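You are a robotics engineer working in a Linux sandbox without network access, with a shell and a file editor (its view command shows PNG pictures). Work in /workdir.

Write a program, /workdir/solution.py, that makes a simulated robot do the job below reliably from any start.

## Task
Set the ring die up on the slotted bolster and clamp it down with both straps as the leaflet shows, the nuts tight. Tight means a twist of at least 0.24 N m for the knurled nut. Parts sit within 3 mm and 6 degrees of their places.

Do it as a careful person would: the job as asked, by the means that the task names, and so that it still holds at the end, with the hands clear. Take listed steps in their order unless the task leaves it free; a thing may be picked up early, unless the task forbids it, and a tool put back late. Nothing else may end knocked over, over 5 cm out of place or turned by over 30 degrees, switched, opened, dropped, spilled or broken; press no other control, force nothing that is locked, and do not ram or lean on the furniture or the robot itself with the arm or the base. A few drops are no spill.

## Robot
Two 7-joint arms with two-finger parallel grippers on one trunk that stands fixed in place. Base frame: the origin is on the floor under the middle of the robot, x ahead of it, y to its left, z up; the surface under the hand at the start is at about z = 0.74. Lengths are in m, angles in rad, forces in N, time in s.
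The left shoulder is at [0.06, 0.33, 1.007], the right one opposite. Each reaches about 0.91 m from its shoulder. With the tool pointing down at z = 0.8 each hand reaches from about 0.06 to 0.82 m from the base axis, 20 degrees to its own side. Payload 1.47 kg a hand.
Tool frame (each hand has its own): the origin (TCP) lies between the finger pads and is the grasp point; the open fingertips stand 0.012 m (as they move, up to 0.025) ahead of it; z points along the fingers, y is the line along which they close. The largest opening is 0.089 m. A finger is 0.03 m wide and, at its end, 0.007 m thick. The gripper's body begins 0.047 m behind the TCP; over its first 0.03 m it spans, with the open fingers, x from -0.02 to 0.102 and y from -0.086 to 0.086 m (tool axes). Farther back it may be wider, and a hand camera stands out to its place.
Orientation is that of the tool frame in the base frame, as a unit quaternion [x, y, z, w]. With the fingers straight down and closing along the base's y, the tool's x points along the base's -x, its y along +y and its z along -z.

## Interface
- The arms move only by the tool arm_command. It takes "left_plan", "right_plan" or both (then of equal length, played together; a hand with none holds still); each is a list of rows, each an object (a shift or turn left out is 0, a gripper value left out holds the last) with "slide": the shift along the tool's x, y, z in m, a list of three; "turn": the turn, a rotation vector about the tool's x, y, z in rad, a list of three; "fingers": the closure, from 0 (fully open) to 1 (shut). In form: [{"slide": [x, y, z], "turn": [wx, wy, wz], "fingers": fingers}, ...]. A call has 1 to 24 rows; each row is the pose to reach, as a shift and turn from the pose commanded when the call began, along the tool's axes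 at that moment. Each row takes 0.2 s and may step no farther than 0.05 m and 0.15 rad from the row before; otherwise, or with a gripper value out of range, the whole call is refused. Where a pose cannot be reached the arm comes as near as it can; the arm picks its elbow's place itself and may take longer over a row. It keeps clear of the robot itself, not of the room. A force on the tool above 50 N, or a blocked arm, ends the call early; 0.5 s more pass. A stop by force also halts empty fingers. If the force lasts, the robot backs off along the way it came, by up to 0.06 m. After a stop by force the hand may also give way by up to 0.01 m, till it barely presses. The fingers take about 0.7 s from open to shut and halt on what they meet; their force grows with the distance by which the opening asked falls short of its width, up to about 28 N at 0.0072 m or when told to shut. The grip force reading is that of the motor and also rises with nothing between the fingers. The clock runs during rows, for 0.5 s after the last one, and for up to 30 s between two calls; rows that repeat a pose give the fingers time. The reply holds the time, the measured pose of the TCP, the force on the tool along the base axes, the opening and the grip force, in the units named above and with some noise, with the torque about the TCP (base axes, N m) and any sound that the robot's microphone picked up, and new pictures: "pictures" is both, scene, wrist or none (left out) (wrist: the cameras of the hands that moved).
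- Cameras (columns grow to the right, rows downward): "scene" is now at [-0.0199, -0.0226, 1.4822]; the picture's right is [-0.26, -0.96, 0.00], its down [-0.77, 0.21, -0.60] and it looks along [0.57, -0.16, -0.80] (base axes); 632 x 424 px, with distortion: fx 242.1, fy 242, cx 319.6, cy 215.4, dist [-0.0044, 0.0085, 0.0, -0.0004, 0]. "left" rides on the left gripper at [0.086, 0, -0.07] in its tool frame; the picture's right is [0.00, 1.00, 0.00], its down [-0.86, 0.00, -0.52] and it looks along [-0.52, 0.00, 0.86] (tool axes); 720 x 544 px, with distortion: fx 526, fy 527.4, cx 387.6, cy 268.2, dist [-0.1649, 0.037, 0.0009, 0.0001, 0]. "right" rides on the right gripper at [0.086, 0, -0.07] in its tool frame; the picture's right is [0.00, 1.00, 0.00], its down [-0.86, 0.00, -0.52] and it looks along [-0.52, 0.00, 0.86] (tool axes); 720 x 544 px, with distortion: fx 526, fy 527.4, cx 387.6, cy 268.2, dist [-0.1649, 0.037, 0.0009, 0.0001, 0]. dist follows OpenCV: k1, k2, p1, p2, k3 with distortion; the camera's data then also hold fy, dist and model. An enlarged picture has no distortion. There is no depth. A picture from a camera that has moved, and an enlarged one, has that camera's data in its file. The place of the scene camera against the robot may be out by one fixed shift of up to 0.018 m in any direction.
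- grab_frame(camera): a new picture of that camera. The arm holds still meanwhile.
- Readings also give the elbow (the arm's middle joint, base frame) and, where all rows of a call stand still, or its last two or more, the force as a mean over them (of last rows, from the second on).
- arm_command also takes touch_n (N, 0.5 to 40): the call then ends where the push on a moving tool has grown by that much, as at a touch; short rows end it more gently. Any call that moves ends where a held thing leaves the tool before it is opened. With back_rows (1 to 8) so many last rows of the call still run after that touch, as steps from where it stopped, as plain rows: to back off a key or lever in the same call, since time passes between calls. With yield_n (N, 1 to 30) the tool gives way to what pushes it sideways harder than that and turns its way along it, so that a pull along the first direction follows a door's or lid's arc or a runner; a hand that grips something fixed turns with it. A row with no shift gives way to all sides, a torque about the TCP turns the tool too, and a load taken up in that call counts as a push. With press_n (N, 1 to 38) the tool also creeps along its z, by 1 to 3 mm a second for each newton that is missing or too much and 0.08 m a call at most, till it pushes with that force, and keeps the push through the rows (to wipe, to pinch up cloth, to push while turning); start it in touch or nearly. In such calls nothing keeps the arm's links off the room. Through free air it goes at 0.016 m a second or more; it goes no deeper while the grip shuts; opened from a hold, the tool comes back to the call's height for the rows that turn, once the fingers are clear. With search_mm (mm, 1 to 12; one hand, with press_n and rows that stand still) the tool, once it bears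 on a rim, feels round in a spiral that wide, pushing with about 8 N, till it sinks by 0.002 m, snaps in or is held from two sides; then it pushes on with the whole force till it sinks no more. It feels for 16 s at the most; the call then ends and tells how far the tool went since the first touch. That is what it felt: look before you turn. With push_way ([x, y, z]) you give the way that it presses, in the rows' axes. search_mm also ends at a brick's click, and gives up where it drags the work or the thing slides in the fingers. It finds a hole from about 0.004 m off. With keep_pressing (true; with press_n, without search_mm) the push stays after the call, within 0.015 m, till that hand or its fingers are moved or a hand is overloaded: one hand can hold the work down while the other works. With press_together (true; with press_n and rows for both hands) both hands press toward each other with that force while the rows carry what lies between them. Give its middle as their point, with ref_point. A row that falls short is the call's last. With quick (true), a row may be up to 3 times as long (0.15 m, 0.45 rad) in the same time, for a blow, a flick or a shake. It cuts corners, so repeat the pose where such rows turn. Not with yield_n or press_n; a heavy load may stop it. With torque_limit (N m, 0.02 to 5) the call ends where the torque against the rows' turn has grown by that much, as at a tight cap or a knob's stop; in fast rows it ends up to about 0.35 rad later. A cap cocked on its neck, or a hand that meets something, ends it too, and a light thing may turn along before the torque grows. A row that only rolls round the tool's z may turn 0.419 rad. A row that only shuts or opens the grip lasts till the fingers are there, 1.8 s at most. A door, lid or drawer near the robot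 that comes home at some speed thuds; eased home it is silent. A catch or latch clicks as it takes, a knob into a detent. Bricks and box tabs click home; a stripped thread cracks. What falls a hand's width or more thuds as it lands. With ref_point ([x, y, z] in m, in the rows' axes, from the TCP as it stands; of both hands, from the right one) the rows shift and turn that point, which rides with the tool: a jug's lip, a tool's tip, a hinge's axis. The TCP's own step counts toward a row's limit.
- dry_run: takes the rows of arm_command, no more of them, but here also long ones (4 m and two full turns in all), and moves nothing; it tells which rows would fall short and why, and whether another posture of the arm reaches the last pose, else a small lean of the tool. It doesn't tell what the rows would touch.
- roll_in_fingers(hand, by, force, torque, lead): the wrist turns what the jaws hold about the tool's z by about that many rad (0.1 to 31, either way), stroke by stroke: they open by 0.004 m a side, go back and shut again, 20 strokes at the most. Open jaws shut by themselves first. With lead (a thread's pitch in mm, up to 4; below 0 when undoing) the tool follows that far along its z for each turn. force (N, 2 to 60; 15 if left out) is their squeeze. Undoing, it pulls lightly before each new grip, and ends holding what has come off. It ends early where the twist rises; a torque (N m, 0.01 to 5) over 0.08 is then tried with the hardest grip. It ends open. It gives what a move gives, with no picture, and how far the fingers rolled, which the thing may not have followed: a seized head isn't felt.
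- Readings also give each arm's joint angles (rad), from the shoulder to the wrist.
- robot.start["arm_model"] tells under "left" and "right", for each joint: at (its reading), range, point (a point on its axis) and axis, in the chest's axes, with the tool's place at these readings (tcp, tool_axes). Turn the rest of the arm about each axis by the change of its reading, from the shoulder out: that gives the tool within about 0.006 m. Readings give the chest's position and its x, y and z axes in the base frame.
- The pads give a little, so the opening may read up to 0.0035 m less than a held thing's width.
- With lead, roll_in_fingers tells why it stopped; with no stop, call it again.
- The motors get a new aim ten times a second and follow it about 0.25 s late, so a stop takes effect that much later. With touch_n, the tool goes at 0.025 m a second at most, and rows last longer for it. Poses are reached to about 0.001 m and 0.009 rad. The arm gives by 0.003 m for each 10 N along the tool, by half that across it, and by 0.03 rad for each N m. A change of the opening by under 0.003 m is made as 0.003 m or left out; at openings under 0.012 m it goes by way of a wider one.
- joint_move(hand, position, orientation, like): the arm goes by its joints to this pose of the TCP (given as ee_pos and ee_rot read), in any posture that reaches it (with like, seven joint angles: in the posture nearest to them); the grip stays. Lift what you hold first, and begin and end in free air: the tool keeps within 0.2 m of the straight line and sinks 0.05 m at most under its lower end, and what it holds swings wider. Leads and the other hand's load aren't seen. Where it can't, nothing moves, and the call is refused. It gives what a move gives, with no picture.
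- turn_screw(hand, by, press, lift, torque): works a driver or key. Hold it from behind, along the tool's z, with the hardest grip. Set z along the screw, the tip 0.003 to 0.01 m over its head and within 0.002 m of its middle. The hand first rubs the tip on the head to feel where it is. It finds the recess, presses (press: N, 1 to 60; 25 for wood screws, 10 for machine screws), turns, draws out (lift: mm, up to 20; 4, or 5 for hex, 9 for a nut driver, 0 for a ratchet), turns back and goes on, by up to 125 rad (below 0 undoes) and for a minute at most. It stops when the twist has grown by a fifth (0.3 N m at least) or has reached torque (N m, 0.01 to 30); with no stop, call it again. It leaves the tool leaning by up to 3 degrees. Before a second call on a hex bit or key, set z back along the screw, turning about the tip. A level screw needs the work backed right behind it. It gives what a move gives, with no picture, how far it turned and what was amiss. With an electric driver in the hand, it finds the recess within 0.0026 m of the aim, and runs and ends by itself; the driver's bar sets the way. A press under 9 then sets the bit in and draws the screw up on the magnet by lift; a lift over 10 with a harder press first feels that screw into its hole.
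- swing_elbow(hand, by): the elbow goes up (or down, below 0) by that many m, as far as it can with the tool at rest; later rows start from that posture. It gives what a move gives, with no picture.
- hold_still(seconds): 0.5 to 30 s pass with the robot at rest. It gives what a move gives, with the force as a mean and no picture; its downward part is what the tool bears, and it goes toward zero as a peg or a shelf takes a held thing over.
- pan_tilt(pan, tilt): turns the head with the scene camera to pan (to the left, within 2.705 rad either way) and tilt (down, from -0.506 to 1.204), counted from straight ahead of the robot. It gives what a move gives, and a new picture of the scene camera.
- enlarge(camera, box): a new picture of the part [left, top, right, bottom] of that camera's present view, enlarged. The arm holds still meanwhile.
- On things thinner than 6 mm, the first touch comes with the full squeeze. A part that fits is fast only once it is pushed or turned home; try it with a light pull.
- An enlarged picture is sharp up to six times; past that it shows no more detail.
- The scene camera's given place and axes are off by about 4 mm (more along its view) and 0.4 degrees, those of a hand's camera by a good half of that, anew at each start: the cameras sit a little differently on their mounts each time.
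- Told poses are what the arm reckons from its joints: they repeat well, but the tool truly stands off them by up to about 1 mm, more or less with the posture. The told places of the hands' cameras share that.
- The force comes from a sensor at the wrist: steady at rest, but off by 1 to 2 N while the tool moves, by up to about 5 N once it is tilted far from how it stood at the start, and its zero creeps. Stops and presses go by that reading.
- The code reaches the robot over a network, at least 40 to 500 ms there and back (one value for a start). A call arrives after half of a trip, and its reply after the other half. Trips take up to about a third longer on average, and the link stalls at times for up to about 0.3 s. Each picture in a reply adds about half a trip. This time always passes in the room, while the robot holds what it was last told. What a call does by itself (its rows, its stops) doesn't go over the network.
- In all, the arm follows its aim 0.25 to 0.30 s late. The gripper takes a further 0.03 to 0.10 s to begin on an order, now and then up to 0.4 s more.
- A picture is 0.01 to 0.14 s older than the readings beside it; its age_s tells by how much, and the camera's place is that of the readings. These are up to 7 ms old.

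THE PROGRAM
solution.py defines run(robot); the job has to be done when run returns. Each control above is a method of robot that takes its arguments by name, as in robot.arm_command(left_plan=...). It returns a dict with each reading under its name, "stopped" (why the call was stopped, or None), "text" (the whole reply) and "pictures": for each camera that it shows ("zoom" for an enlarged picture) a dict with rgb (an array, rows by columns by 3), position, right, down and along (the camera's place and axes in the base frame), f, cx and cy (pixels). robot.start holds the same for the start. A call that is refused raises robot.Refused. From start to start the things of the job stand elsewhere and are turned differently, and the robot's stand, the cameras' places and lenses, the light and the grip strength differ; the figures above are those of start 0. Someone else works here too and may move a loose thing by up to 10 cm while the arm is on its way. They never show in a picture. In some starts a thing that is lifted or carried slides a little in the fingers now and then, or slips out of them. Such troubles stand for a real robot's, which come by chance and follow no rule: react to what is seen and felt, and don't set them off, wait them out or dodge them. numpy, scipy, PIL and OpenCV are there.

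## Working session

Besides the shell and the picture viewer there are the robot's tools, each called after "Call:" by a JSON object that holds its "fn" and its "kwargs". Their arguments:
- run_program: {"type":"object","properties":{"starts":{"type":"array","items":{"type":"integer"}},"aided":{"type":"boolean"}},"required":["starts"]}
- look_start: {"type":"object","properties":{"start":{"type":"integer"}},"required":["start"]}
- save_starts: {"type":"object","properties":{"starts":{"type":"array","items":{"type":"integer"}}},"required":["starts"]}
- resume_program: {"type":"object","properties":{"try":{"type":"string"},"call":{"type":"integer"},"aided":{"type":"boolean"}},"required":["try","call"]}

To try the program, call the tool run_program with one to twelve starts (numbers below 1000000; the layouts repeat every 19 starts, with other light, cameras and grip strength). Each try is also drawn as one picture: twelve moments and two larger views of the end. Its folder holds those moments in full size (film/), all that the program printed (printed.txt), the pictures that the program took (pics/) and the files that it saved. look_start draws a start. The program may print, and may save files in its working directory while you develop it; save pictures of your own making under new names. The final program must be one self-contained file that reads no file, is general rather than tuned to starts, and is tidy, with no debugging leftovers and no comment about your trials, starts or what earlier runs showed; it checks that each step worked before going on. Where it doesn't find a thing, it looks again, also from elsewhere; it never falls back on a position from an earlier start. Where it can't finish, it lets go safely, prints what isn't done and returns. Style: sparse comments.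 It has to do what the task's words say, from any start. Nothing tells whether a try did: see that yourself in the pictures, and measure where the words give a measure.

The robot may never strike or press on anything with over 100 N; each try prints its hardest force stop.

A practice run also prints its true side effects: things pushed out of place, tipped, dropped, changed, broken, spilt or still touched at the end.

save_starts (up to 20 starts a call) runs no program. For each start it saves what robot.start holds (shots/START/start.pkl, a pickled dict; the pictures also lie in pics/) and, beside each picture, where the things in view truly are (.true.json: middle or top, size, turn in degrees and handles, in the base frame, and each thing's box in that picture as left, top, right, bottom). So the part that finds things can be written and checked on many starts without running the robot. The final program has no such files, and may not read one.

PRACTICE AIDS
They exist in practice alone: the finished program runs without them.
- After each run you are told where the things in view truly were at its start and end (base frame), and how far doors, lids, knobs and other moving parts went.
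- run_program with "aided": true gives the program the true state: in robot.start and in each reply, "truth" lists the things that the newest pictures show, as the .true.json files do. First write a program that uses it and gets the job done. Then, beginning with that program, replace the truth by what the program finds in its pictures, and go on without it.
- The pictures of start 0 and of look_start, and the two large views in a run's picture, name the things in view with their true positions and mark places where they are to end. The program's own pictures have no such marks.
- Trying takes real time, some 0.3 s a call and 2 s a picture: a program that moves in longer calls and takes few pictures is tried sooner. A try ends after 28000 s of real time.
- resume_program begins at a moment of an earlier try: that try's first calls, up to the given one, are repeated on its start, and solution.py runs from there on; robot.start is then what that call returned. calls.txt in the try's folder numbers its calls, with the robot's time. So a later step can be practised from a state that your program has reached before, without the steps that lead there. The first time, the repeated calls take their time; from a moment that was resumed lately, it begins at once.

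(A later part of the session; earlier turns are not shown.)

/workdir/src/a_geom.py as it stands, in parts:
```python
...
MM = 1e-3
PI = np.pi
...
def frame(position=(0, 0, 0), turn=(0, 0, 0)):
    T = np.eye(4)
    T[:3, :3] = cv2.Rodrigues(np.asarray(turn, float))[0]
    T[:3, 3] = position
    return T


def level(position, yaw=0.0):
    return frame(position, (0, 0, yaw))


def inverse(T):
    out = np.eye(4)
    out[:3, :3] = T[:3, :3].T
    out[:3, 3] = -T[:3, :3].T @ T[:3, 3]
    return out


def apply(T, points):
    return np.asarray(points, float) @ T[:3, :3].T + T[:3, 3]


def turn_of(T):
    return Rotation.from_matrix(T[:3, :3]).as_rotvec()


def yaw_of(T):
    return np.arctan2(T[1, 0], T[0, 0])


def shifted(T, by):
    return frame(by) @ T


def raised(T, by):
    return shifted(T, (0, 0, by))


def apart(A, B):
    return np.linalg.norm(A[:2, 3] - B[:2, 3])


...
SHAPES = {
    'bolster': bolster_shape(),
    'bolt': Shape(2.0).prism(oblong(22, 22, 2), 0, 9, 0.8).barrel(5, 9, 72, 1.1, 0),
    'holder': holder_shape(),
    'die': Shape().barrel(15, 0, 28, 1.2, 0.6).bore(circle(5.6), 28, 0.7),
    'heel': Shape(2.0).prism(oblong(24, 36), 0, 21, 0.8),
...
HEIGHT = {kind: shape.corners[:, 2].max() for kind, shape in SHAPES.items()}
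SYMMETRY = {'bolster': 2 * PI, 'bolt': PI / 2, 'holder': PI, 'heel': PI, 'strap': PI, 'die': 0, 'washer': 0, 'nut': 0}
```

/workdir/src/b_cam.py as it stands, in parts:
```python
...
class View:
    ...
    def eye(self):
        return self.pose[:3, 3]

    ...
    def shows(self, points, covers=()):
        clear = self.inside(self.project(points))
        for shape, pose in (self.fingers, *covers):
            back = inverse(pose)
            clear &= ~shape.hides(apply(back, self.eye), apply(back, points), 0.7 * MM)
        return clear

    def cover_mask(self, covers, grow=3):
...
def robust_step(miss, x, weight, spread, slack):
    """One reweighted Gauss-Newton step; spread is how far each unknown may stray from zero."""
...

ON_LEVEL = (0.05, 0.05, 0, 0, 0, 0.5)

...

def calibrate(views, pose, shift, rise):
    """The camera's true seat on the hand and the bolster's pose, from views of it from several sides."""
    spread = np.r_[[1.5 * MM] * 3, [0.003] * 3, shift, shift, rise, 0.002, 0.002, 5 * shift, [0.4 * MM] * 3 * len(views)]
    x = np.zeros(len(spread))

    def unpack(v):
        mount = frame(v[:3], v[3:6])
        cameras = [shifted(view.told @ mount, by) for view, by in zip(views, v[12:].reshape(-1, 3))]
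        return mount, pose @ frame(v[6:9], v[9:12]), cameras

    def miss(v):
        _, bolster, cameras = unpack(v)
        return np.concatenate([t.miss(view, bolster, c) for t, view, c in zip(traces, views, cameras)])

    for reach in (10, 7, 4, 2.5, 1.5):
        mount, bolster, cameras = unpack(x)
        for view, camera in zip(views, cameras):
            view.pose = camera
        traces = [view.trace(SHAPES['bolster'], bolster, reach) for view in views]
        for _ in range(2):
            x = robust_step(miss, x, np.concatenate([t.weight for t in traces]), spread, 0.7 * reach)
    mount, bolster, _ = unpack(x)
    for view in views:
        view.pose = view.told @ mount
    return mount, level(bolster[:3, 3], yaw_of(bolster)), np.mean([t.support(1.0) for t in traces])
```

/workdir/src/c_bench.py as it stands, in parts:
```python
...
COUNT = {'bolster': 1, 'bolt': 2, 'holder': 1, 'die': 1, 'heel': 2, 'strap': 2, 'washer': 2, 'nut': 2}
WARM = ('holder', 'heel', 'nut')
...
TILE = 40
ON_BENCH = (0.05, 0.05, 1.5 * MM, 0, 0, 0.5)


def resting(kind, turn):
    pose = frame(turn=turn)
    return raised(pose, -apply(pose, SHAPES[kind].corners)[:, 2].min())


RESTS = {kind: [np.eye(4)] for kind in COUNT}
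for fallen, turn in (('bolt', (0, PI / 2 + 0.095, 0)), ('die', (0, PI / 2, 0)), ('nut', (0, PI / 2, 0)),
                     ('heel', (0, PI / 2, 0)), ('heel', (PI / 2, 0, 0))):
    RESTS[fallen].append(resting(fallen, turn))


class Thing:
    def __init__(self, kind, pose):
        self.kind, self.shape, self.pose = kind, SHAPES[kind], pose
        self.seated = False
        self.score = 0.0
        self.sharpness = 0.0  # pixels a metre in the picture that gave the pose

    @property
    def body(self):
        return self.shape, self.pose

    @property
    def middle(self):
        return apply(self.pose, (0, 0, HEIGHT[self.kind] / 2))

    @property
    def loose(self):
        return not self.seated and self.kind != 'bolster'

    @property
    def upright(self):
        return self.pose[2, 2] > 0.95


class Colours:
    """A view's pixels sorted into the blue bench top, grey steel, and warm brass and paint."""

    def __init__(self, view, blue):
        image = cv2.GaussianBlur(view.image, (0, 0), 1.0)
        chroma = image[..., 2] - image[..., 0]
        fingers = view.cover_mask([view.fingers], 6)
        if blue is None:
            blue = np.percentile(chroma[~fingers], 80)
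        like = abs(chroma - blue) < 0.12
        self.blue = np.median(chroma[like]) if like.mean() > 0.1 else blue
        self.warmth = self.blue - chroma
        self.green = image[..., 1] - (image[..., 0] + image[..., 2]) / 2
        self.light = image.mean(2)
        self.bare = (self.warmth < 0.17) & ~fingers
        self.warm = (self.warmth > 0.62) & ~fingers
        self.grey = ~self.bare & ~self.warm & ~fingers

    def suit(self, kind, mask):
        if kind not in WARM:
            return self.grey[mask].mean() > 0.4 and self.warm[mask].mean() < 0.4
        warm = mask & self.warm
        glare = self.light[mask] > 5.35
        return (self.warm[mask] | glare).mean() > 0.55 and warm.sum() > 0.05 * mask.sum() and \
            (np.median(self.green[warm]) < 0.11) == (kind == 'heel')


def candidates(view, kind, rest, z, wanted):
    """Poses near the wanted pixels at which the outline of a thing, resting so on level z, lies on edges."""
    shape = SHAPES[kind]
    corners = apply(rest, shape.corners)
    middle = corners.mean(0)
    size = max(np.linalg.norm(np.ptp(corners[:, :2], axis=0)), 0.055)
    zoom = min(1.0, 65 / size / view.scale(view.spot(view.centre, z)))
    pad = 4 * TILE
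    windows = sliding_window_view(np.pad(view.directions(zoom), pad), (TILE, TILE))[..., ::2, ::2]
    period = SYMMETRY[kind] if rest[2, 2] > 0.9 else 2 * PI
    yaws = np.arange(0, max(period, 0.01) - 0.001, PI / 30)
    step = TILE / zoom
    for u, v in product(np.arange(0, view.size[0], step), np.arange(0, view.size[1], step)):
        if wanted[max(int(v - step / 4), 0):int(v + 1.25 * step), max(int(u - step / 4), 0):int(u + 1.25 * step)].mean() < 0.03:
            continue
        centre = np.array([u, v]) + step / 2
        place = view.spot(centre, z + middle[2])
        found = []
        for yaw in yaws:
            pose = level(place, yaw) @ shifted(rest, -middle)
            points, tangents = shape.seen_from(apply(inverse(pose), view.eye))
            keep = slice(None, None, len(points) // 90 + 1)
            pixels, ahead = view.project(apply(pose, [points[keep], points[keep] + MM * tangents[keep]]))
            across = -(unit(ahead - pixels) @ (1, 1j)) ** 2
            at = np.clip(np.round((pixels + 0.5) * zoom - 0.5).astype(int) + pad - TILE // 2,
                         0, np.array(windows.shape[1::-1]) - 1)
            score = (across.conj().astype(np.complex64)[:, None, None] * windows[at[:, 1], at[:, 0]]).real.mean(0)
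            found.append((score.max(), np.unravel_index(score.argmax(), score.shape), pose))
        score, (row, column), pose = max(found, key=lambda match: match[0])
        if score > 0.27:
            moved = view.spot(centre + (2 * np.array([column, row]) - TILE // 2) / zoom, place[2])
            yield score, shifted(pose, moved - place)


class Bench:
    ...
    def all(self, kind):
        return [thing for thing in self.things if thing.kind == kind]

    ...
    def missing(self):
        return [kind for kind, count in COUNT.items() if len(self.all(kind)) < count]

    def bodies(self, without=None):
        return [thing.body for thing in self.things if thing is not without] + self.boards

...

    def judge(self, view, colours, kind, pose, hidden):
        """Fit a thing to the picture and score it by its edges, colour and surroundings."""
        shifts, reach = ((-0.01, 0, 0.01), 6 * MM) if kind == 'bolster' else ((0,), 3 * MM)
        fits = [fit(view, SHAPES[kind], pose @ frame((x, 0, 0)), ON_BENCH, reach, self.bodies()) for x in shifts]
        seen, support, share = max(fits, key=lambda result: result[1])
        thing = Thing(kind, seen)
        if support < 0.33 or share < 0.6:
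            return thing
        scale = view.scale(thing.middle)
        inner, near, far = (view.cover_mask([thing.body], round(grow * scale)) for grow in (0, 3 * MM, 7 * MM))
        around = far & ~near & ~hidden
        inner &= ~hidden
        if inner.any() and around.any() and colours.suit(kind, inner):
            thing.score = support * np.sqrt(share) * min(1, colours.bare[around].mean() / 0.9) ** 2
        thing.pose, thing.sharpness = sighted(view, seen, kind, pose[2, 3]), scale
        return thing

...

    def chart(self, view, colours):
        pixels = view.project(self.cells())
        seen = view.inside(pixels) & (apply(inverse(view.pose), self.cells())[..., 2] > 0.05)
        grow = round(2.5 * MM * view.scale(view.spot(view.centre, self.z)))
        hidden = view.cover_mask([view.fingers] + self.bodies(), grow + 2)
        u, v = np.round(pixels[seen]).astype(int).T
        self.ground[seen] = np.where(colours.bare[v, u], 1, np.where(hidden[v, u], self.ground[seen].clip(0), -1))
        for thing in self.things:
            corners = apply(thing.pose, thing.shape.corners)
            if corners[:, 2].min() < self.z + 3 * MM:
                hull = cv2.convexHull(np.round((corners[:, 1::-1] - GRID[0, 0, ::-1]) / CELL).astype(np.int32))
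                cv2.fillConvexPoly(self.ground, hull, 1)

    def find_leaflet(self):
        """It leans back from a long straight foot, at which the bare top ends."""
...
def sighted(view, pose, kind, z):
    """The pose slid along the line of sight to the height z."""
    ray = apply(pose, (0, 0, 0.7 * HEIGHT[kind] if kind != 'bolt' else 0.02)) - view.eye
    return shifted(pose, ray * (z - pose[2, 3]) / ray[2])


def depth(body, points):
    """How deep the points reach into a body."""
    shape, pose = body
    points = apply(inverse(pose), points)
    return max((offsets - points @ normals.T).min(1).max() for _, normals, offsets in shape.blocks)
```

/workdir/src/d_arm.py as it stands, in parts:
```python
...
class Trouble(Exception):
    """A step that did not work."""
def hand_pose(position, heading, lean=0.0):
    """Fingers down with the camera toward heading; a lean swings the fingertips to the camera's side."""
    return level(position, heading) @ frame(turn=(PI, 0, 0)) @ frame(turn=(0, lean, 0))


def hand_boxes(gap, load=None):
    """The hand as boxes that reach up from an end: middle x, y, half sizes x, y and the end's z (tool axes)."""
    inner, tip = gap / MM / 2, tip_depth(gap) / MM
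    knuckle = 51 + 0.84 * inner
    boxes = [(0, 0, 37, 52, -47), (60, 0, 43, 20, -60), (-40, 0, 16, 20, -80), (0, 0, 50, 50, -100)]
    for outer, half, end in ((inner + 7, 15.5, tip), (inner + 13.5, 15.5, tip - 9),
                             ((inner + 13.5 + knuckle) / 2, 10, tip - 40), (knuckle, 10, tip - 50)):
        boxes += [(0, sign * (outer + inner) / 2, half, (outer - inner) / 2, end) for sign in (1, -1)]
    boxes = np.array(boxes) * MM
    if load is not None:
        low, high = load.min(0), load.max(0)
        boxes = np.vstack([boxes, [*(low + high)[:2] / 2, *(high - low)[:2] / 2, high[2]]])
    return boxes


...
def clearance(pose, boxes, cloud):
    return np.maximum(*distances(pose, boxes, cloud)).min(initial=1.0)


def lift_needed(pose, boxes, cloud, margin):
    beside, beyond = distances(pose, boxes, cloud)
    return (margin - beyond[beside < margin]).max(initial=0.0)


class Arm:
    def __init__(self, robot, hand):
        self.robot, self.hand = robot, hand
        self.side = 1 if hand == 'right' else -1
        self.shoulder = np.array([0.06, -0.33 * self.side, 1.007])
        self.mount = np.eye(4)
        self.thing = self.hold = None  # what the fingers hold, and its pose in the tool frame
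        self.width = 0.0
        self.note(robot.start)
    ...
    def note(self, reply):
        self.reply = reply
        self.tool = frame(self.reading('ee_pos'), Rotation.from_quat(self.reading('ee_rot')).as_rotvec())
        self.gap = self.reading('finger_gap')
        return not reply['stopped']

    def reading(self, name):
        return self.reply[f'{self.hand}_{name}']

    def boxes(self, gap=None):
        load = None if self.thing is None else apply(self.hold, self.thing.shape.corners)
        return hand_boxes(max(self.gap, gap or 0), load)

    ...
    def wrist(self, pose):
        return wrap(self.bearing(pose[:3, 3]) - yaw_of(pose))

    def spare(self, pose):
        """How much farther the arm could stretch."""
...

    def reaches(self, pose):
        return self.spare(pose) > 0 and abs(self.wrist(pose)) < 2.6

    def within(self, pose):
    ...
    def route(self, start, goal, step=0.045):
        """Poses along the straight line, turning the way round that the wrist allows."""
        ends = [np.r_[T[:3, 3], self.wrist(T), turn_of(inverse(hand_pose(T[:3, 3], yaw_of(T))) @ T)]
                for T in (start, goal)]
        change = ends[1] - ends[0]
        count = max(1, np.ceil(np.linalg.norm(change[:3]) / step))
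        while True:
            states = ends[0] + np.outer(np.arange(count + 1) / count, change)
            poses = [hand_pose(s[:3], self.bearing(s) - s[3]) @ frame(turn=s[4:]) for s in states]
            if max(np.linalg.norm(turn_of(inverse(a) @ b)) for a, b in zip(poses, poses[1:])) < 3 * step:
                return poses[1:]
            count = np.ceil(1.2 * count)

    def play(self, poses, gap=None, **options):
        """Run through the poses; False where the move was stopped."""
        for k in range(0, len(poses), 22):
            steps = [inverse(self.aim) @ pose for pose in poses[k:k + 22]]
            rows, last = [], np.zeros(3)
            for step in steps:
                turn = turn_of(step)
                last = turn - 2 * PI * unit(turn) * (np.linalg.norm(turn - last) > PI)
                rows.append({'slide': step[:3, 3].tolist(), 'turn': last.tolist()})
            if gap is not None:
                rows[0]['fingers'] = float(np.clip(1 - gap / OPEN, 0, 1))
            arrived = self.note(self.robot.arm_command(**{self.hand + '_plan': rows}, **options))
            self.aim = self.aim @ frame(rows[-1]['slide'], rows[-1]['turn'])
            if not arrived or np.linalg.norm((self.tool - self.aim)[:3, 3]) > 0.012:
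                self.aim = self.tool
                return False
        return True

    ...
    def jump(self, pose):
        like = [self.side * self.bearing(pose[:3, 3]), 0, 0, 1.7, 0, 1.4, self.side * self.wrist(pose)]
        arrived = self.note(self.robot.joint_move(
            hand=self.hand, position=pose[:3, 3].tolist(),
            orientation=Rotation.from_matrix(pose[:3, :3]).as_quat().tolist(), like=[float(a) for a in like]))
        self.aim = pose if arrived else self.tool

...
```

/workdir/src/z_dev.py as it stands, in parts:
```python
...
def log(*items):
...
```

```bash
cd /workdir && cp -r src src_v1
python3 - <<'E'
import re
p='src/b_cam.py'; s=open(p).read()
a=s.index("ON_LEVEL = "); b=s.index("def calibrate")
s=s[:a]+'''def agreement(views, shape, pose, covers=(), play=0.5 * MM):
    """The part of a shape's edges in sight that the pictures show, and how many whole sights of it they add up to."""
    found = share = 1e-9
    for view in views:
        slack = max((play + shape.rough / 2) * view.scale(pose[:3, 3]), 0.9)
        trace = view.trace(shape, pose, 2 * slack, covers)
        found, share = found + trace.share * trace.support(slack), share + trace.share
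    return found / (share + 1e-3), share


def fit(views, shape, pose, spread, reach=3 * MM, covers=(), axes=np.eye(4)):
    """Shift and turn a shape (along the given axes) till its edges lie on the pictures'; gives the agreement too."""
    pivot = axes.copy()
    pivot[:3, 3] = apply(pose, shape.corners.mean(0))
    local = inverse(pivot) @ pose
    scale = np.mean([view.scale(pivot[:3, 3]) for view in views])
    x, spread = np.zeros(6), np.asarray(spread, float)

    def moved(v):
        return pivot @ frame(v[:3], v[3:]) @ local

    def miss(v):
        return np.concatenate([trace.miss(view, moved(v)) for trace, view in zip(traces, views)])

    for pixels in np.geomspace(max(reach * scale, 2.5), max((0.6 * MM + shape.rough) * scale, 1.5), 4):
        traces = [view.trace(shape, moved(x), pixels, covers) for view in views]
        weight = np.concatenate([trace.weight for trace in traces])
        if len(weight) < 8:
            return pose, 0.0, 0.0
        for _ in range(2):
            x = robust_step(miss, x, weight, spread, 0.7 * pixels)
    return moved(x), *agreement(views, shape, moved(x), covers)


'''+s[b:]
open(p,'w').write(s)

p='src/c_bench.py'; s=open(p).read()
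a=s.index("ON_BENCH = "); b=s.index("class Colours")
s=s[:a]+'''ON_BENCH = (0.05, 0.05, 1.5 * MM, 0, 0, 0.5)
ANY_WAY = (0.02, 0.02, 0.02, 0.3, 0.3, 0.3)


def resting(kind, turn):
    """A thing turned so, with its middle over the origin and its lowest corner level with it."""
    pose = frame(turn=turn)
    corners = apply(pose, SHAPES[kind].corners)
    return shifted(pose, -np.append(corners.mean(0)[:2], corners[:, 2].min()))


def attitudes(kind, tilts):
    axes = [(0, 1, 0), (1, 0, 0)] if SYMMETRY[kind] == PI else [(0, 1, 0)]
    return [np.eye(4)] + [resting(kind, tilt * np.array(axis)) for tilt, axis in product(tilts, axes)]


# how far things are tilted when they lie fallen on the bench, and when they lean on something
FALLEN = {'bolt': [PI / 2 + 0.095], 'die': [PI / 2], 'nut': [PI / 2], 'heel': [PI / 2]}
LEANING = {kind: [0.4, 0.8, 1.2, PI / 2] + [2, 2.5, 3] * (kind == 'bolt') for kind in COUNT}


class Thing:
    def __init__(self, kind, pose, views=(), score=0.0):
        self.kind, self.shape, self.pose = kind, SHAPES[kind], pose
        self.views, self.score = list(views), score  # the pictures that gave the pose, and how well
        self.seated = False

    @property
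    def body(self):
        return self.shape, self.pose

    @property
    def middle(self):
        return apply(self.pose, (0, 0, HEIGHT[self.kind] / 2))

    @property
    def loose(self):
        return not self.seated and self.kind != 'bolster'

    @property
    def upright(self):
        return self.pose[2, 2] > 0.99


'''+s[b:]
s=s.replace("rest[2, 2] > 0.9 else","rest[2, 2] > 0.99 else")
s=s.replace('''def candidates(view, kind, rest, z, wanted):
    """Poses near the wanted pixels at which the outline of a thing, resting so on level z, lies on edges."""
''','''def candidates(view, kind, rest, z, wanted, most):
    """The poses near the wanted pixels at which the outline of a thing, resting so on level z, best lies on edges."""
''')
s=s.replace('''    step = TILE / zoom
    for u, v in product(np.arange(0, view.size[0], step), np.arange(0, view.size[1], step)):
        if wanted[max(int(v - step / 4), 0):int(v + 1.25 * step), max(int(u - step / 4), 0):int(u + 1.25 * step)].mean() < 0.03:
            continue
        centre = np.array([u, v]) + step / 2
''','''    step, matches, best = TILE / zoom, [], []
    for u, v in product(np.arange(0, view.size[0], step), np.arange(0, view.size[1], step)):
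        centre = np.array([u, v]) + step / 2
        (left, top), (right, bottom) = np.clip([centre - 0.75 * step, centre + 0.75 * step], 0, None).astype(int)
        if wanted[top:bottom, left:right].mean() < 0.03:
            continue
''')
s=s.replace('''            yield score, shifted(pose, moved - place)
''','''            matches.append((score, shifted(pose, moved - place)))
    for _, pose in sorted(matches, key=lambda match: -match[0]):
        if all(apart(pose, other) > 0.008 for other in best):
            best.append(pose)
    return best[:most]
''')
a=s.index("    def judge"); b=s.index("    def chart")
s=s[:a]+'''    def astray(self, thing):
        """Whether a loose thing has fallen over or lies on something."""
        return thing.loose and not (thing.upright and thing.pose[2, 3] < self.z + 1.5 * MM)

    def settled(self, kind, pose):
        """The pose with like ends swapped to the upper one, and level on the bench where it nearly is."""
        if pose[2, 2] < 0 and kind not in ('bolt', 'holder'):
            pose = pose @ frame((0, 0, HEIGHT[kind]), (PI, 0, 0))
        flat = pose[2, 2] > 0.99 and pose[2, 3] < self.z + 1.5 * MM
        return level((*pose[:2, 3], self.z), yaw_of(pose)) if flat else pose

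    def judge(self, view, colours, kind, pose, hidden):
        """Fit a thing to the picture and score it by its edges, colour and surroundings."""
        shifts, reach = ((-0.01, 0, 0.01), 6 * MM) if kind == 'bolster' else ((0,), 3 * MM)
        fits = [fit([view], SHAPES[kind], pose @ frame((x, 0, 0)), ON_BENCH, reach, self.bodies()) for x in shifts]
        seen, support, share = max(fits, key=lambda result: result[1])
        thing = Thing(kind, seen, [view])
        if support < 0.33 or share < 0.6:
            return thing
        scale = view.scale(thing.middle)
        inner, near, far = (view.cover_mask([thing.body], round(grow * scale)) for grow in (0, 3 * MM, 7 * MM))
        around = far & ~near & ~hidden
        if around.any() and colours.suit(kind, inner & ~hidden):
            thing.score = support * np.sqrt(share) * min(1, colours.bare[around].mean() / 0.9) ** 2
        thing.pose = sighted(view, seen, kind, pose[2, 3])
        return thing

    def detect(self, view, colours, kinds, fallen=False):
        hidden = view.cover_mask([view.fingers] + self.bodies(), 4)
        free = ~hidden & (cv2.dilate(colours.bare.astype(np.uint8), np.ones((31, 31))) > 0)
        return [self.judge(view, colours, kind, pose, hidden)
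                for kind in kinds for rest in attitudes(kind, FALLEN.get(kind, []) * fallen)
                for pose in candidates(view, kind, rest, self.z, colours.like(kind) & free, 8)]

    def adopt(self, found, least=0.5):
        for thing in sorted(found, key=lambda thing: -thing.score):
            if 0.35 < thing.score <= least:
                self.doubtful.append(thing)
            elif thing.score > least and thing.kind in self.missing():
                core = thing.shape.blocks[0][0].mean(0)
                cloud = apply(thing.pose, np.vstack([thing.shape.cloud, core]))
                if all(depth(other.body, cloud) < 3 * MM for other in self.things):
                    self.things.append(thing)
                    log('found', thing.kind, thing.middle * 1e3, thing.pose[:3, 2] * 10, thing.score) if self.lost else 0  #dev

    def track_down(self, kind, views):
        """Search the last picture for a thing in any attitude and at any height; the others must bear it out."""
        *others, view = views
        shape, colours, covers = SHAPES[kind], Colours(view, self.blue), self.bodies()
        small = [thing.body for thing in self.things if thing.kind != 'bolster']
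        hidden = view.cover_mask([view.fingers] + small + self.boards, 2)
        best = Thing(kind, None, score=0.5)
        for rest in attitudes(kind, LEANING[kind]):
            for pose in candidates(view, kind, rest, self.z + 0.025, colours.like(kind) & ~hidden, 4):
                pose = fit([view], shape, pose, ANY_WAY, 2 * MM, [])[0]
                foot = pose[2, 3] - apply(pose, shape.corners)[:, 2].min() + self.z
                seeing = [other for other in others if other.shows(apply(pose, shape.corners)).mean() > 0.5][-3:]
                poses = [sighted(view, pose, kind, foot + rise) for rise in np.arange(0, 75, 3) * MM]
                pose = max(poses, key=lambda pose: np.prod(agreement(seeing, shape, pose, covers, 1.2 * MM)))
                pose, support, share = fit(seeing + [view], shape, pose, ANY_WAY, 3 * MM, covers)
                inner = view.cover_mask([(shape, pose)], 0) & ~hidden
                if support > best.score and share > 1.2 and colours.suit(kind, inner):
                    best = Thing(kind, self.settled(kind, pose), seeing + [view], support)
        if best.views:
            self.things.append(best)
            log('tracked', kind, best.middle * 1e3, best.pose[:3, 2] * 10, best.score)  #dev

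    def forget(self, thing):
        log('lost', thing.kind, thing.pose[:3, 3] * 1e3)  #dev
        self.things.remove(thing)
        self.lost.append(thing)
        self.doubtful = []

    def take_in(self, views):
        """Make out the bench from scratch, from pictures that overlap."""
        self.blue = np.median([Colours(view, None).blue for view in views])
        colours = [Colours(view, self.blue) for view in views]
        self.things = []
        for kinds in (['bolster'], [kind for kind in COUNT if kind != 'bolster']):
            self.adopt([thing for pair in zip(views, colours) for thing in self.detect(*pair, kinds)])
        for pair in zip(views, colours):
            self.chart(*pair)
        if self.all('bolster'):
            self.find_leaflet()
            for pair in zip(views, colours):
                self.chart(*pair)

    def review(self, view, held=None, wanted=None):
        """Bring what is known up to date with a new picture."""
        colours = Colours(view, self.blue)
        for thing in [thing for thing in self.things if thing.loose and thing is not held]:
            covers = self.bodies(thing)
            if thing is not wanted and view.shows(apply(thing.pose, thing.shape.corners), covers).mean() < 0.7:
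                continue
            if self.astray(thing):
                views = thing.views[-2:] + [view]
                seen = fit(views, thing.shape, thing.pose, ANY_WAY, 4 * MM, covers)[0]
                seen, support = self.settled(thing.kind, seen), agreement([view], thing.shape, seen, covers)[0]
            else:
                views = [view]
                seen, support, _ = fit(views, thing.shape, thing.pose, ON_BENCH, 4 * MM, covers)
                seen = sighted(view, seen, thing.kind, self.z)
            inner = view.cover_mask([thing.body], 0) & ~view.cover_mask([view.fingers] + covers)
            gone = inner.any() and colours.bare[inner].mean() > 0.4
            closer = all(view.scale(thing.middle) > other.scale(thing.middle) for other in thing.views)
            log('see', thing.kind, (seen - thing.pose)[:3, 3] * 1e3, seen[:3, 2] * 10 if self.astray(thing) else '', support) if thing is wanted else 0  #dev
            if support < 0.42 and (gone or thing is wanted):
                self.forget(thing)
            elif support > 0.42 and (thing is wanted or closer):
                thing.pose, thing.views = seen, views
        self.adopt(self.detect(view, colours, [kind for kind in self.missing() if kind != 'bolster'], True))
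        self.chart(view, colours)

'''+s[b:]
s=s.replace('''    def suit(self, kind, mask):
        if kind not in WARM:''','''    def like(self, kind):
        return self.warm if kind in WARM else self.grey

    def suit(self, kind, mask):
        if not mask.any():
            return False
        if kind not in WARM:''')
open(p,'w').write(s)

p='src/d_arm.py'; s=open(p).read()
s=s.replace('''def hand_boxes(gap''','''def lean_of(pose):
    return turn_of(inverse(hand_pose((0, 0, 0), yaw_of(pose))) @ pose)


def hand_boxes(gap''')
a=s.index("def lift_needed"); b=s.index("class Arm")
s=s[:a]+'''def lowest(pose, boxes):
    ends = apply(pose, boxes[:, [0, 1, 4]])[:, 2]
    return (ends - boxes[:, 2:4] @ abs(pose[2, :2])).min()


def lift_needed(pose, boxes, cloud, floor, margin):
    lift = max(floor + margin - lowest(pose, boxes), 0.0)
    while (short := margin - clearance(raised(pose, lift), boxes, cloud)) > 0:
        lift += max(short, 2 * MM)
    return lift


'''+s[b:]
s=s.replace('''        return self.spare(pose) > 0 and abs(self.wrist(pose)) < 2.6
''','''        lean = lean_of(pose)[1]
        return self.spare(pose) > 0 and abs(self.wrist(pose)) < (1.0 if lean > 0.65 else 2.3 if lean < -0.45 else 2.6)
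''')
s=s.replace('''        ends = [np.r_[T[:3, 3], self.wrist(T), turn_of(inverse(hand_pose(T[:3, 3], yaw_of(T))) @ T)]
                for T in (start, goal)]
''','''        ends = [np.r_[T[:3, 3], self.wrist(T), lean_of(T)] for T in (start, goal)]
''')
s=s.replace('''    def reading(self, name):''','''    def call(self, control, **arguments):
        try:
            return self.note(getattr(self.robot, control)(**arguments))
        except self.robot.Refused as refusal:
            raise Trouble(f'the {self.hand} arm refused a move: {refusal}') from refusal

    def reading(self, name):''')
s=s.replace("arrived = self.note(self.robot.arm_command(**{self.hand + '_plan': rows}, **options))","arrived = self.call('arm_command', **{self.hand + '_plan': rows}, **options)")
s=s.replace('''        arrived = self.note(self.robot.joint_move(
            hand=self.hand, position=pose[:3, 3].tolist(),
            orientation=Rotation.from_matrix(pose[:3, :3]).as_quat().tolist(), like=[float(a) for a in like]))
''','''        arrived = self.call('joint_move', hand=self.hand, position=pose[:3, 3].tolist(), like=[float(a) for a in like],
                            orientation=Rotation.from_matrix(pose[:3, :3]).as_quat().tolist())
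''')
open(p,'w').write(s)
E
grep -n "sharpness" src/*.py | cut -c1-100
```

```text
src/e_job.py:199:        thing.pose, thing.sharpness = arm.tool @ arm.hold, 0.0
```

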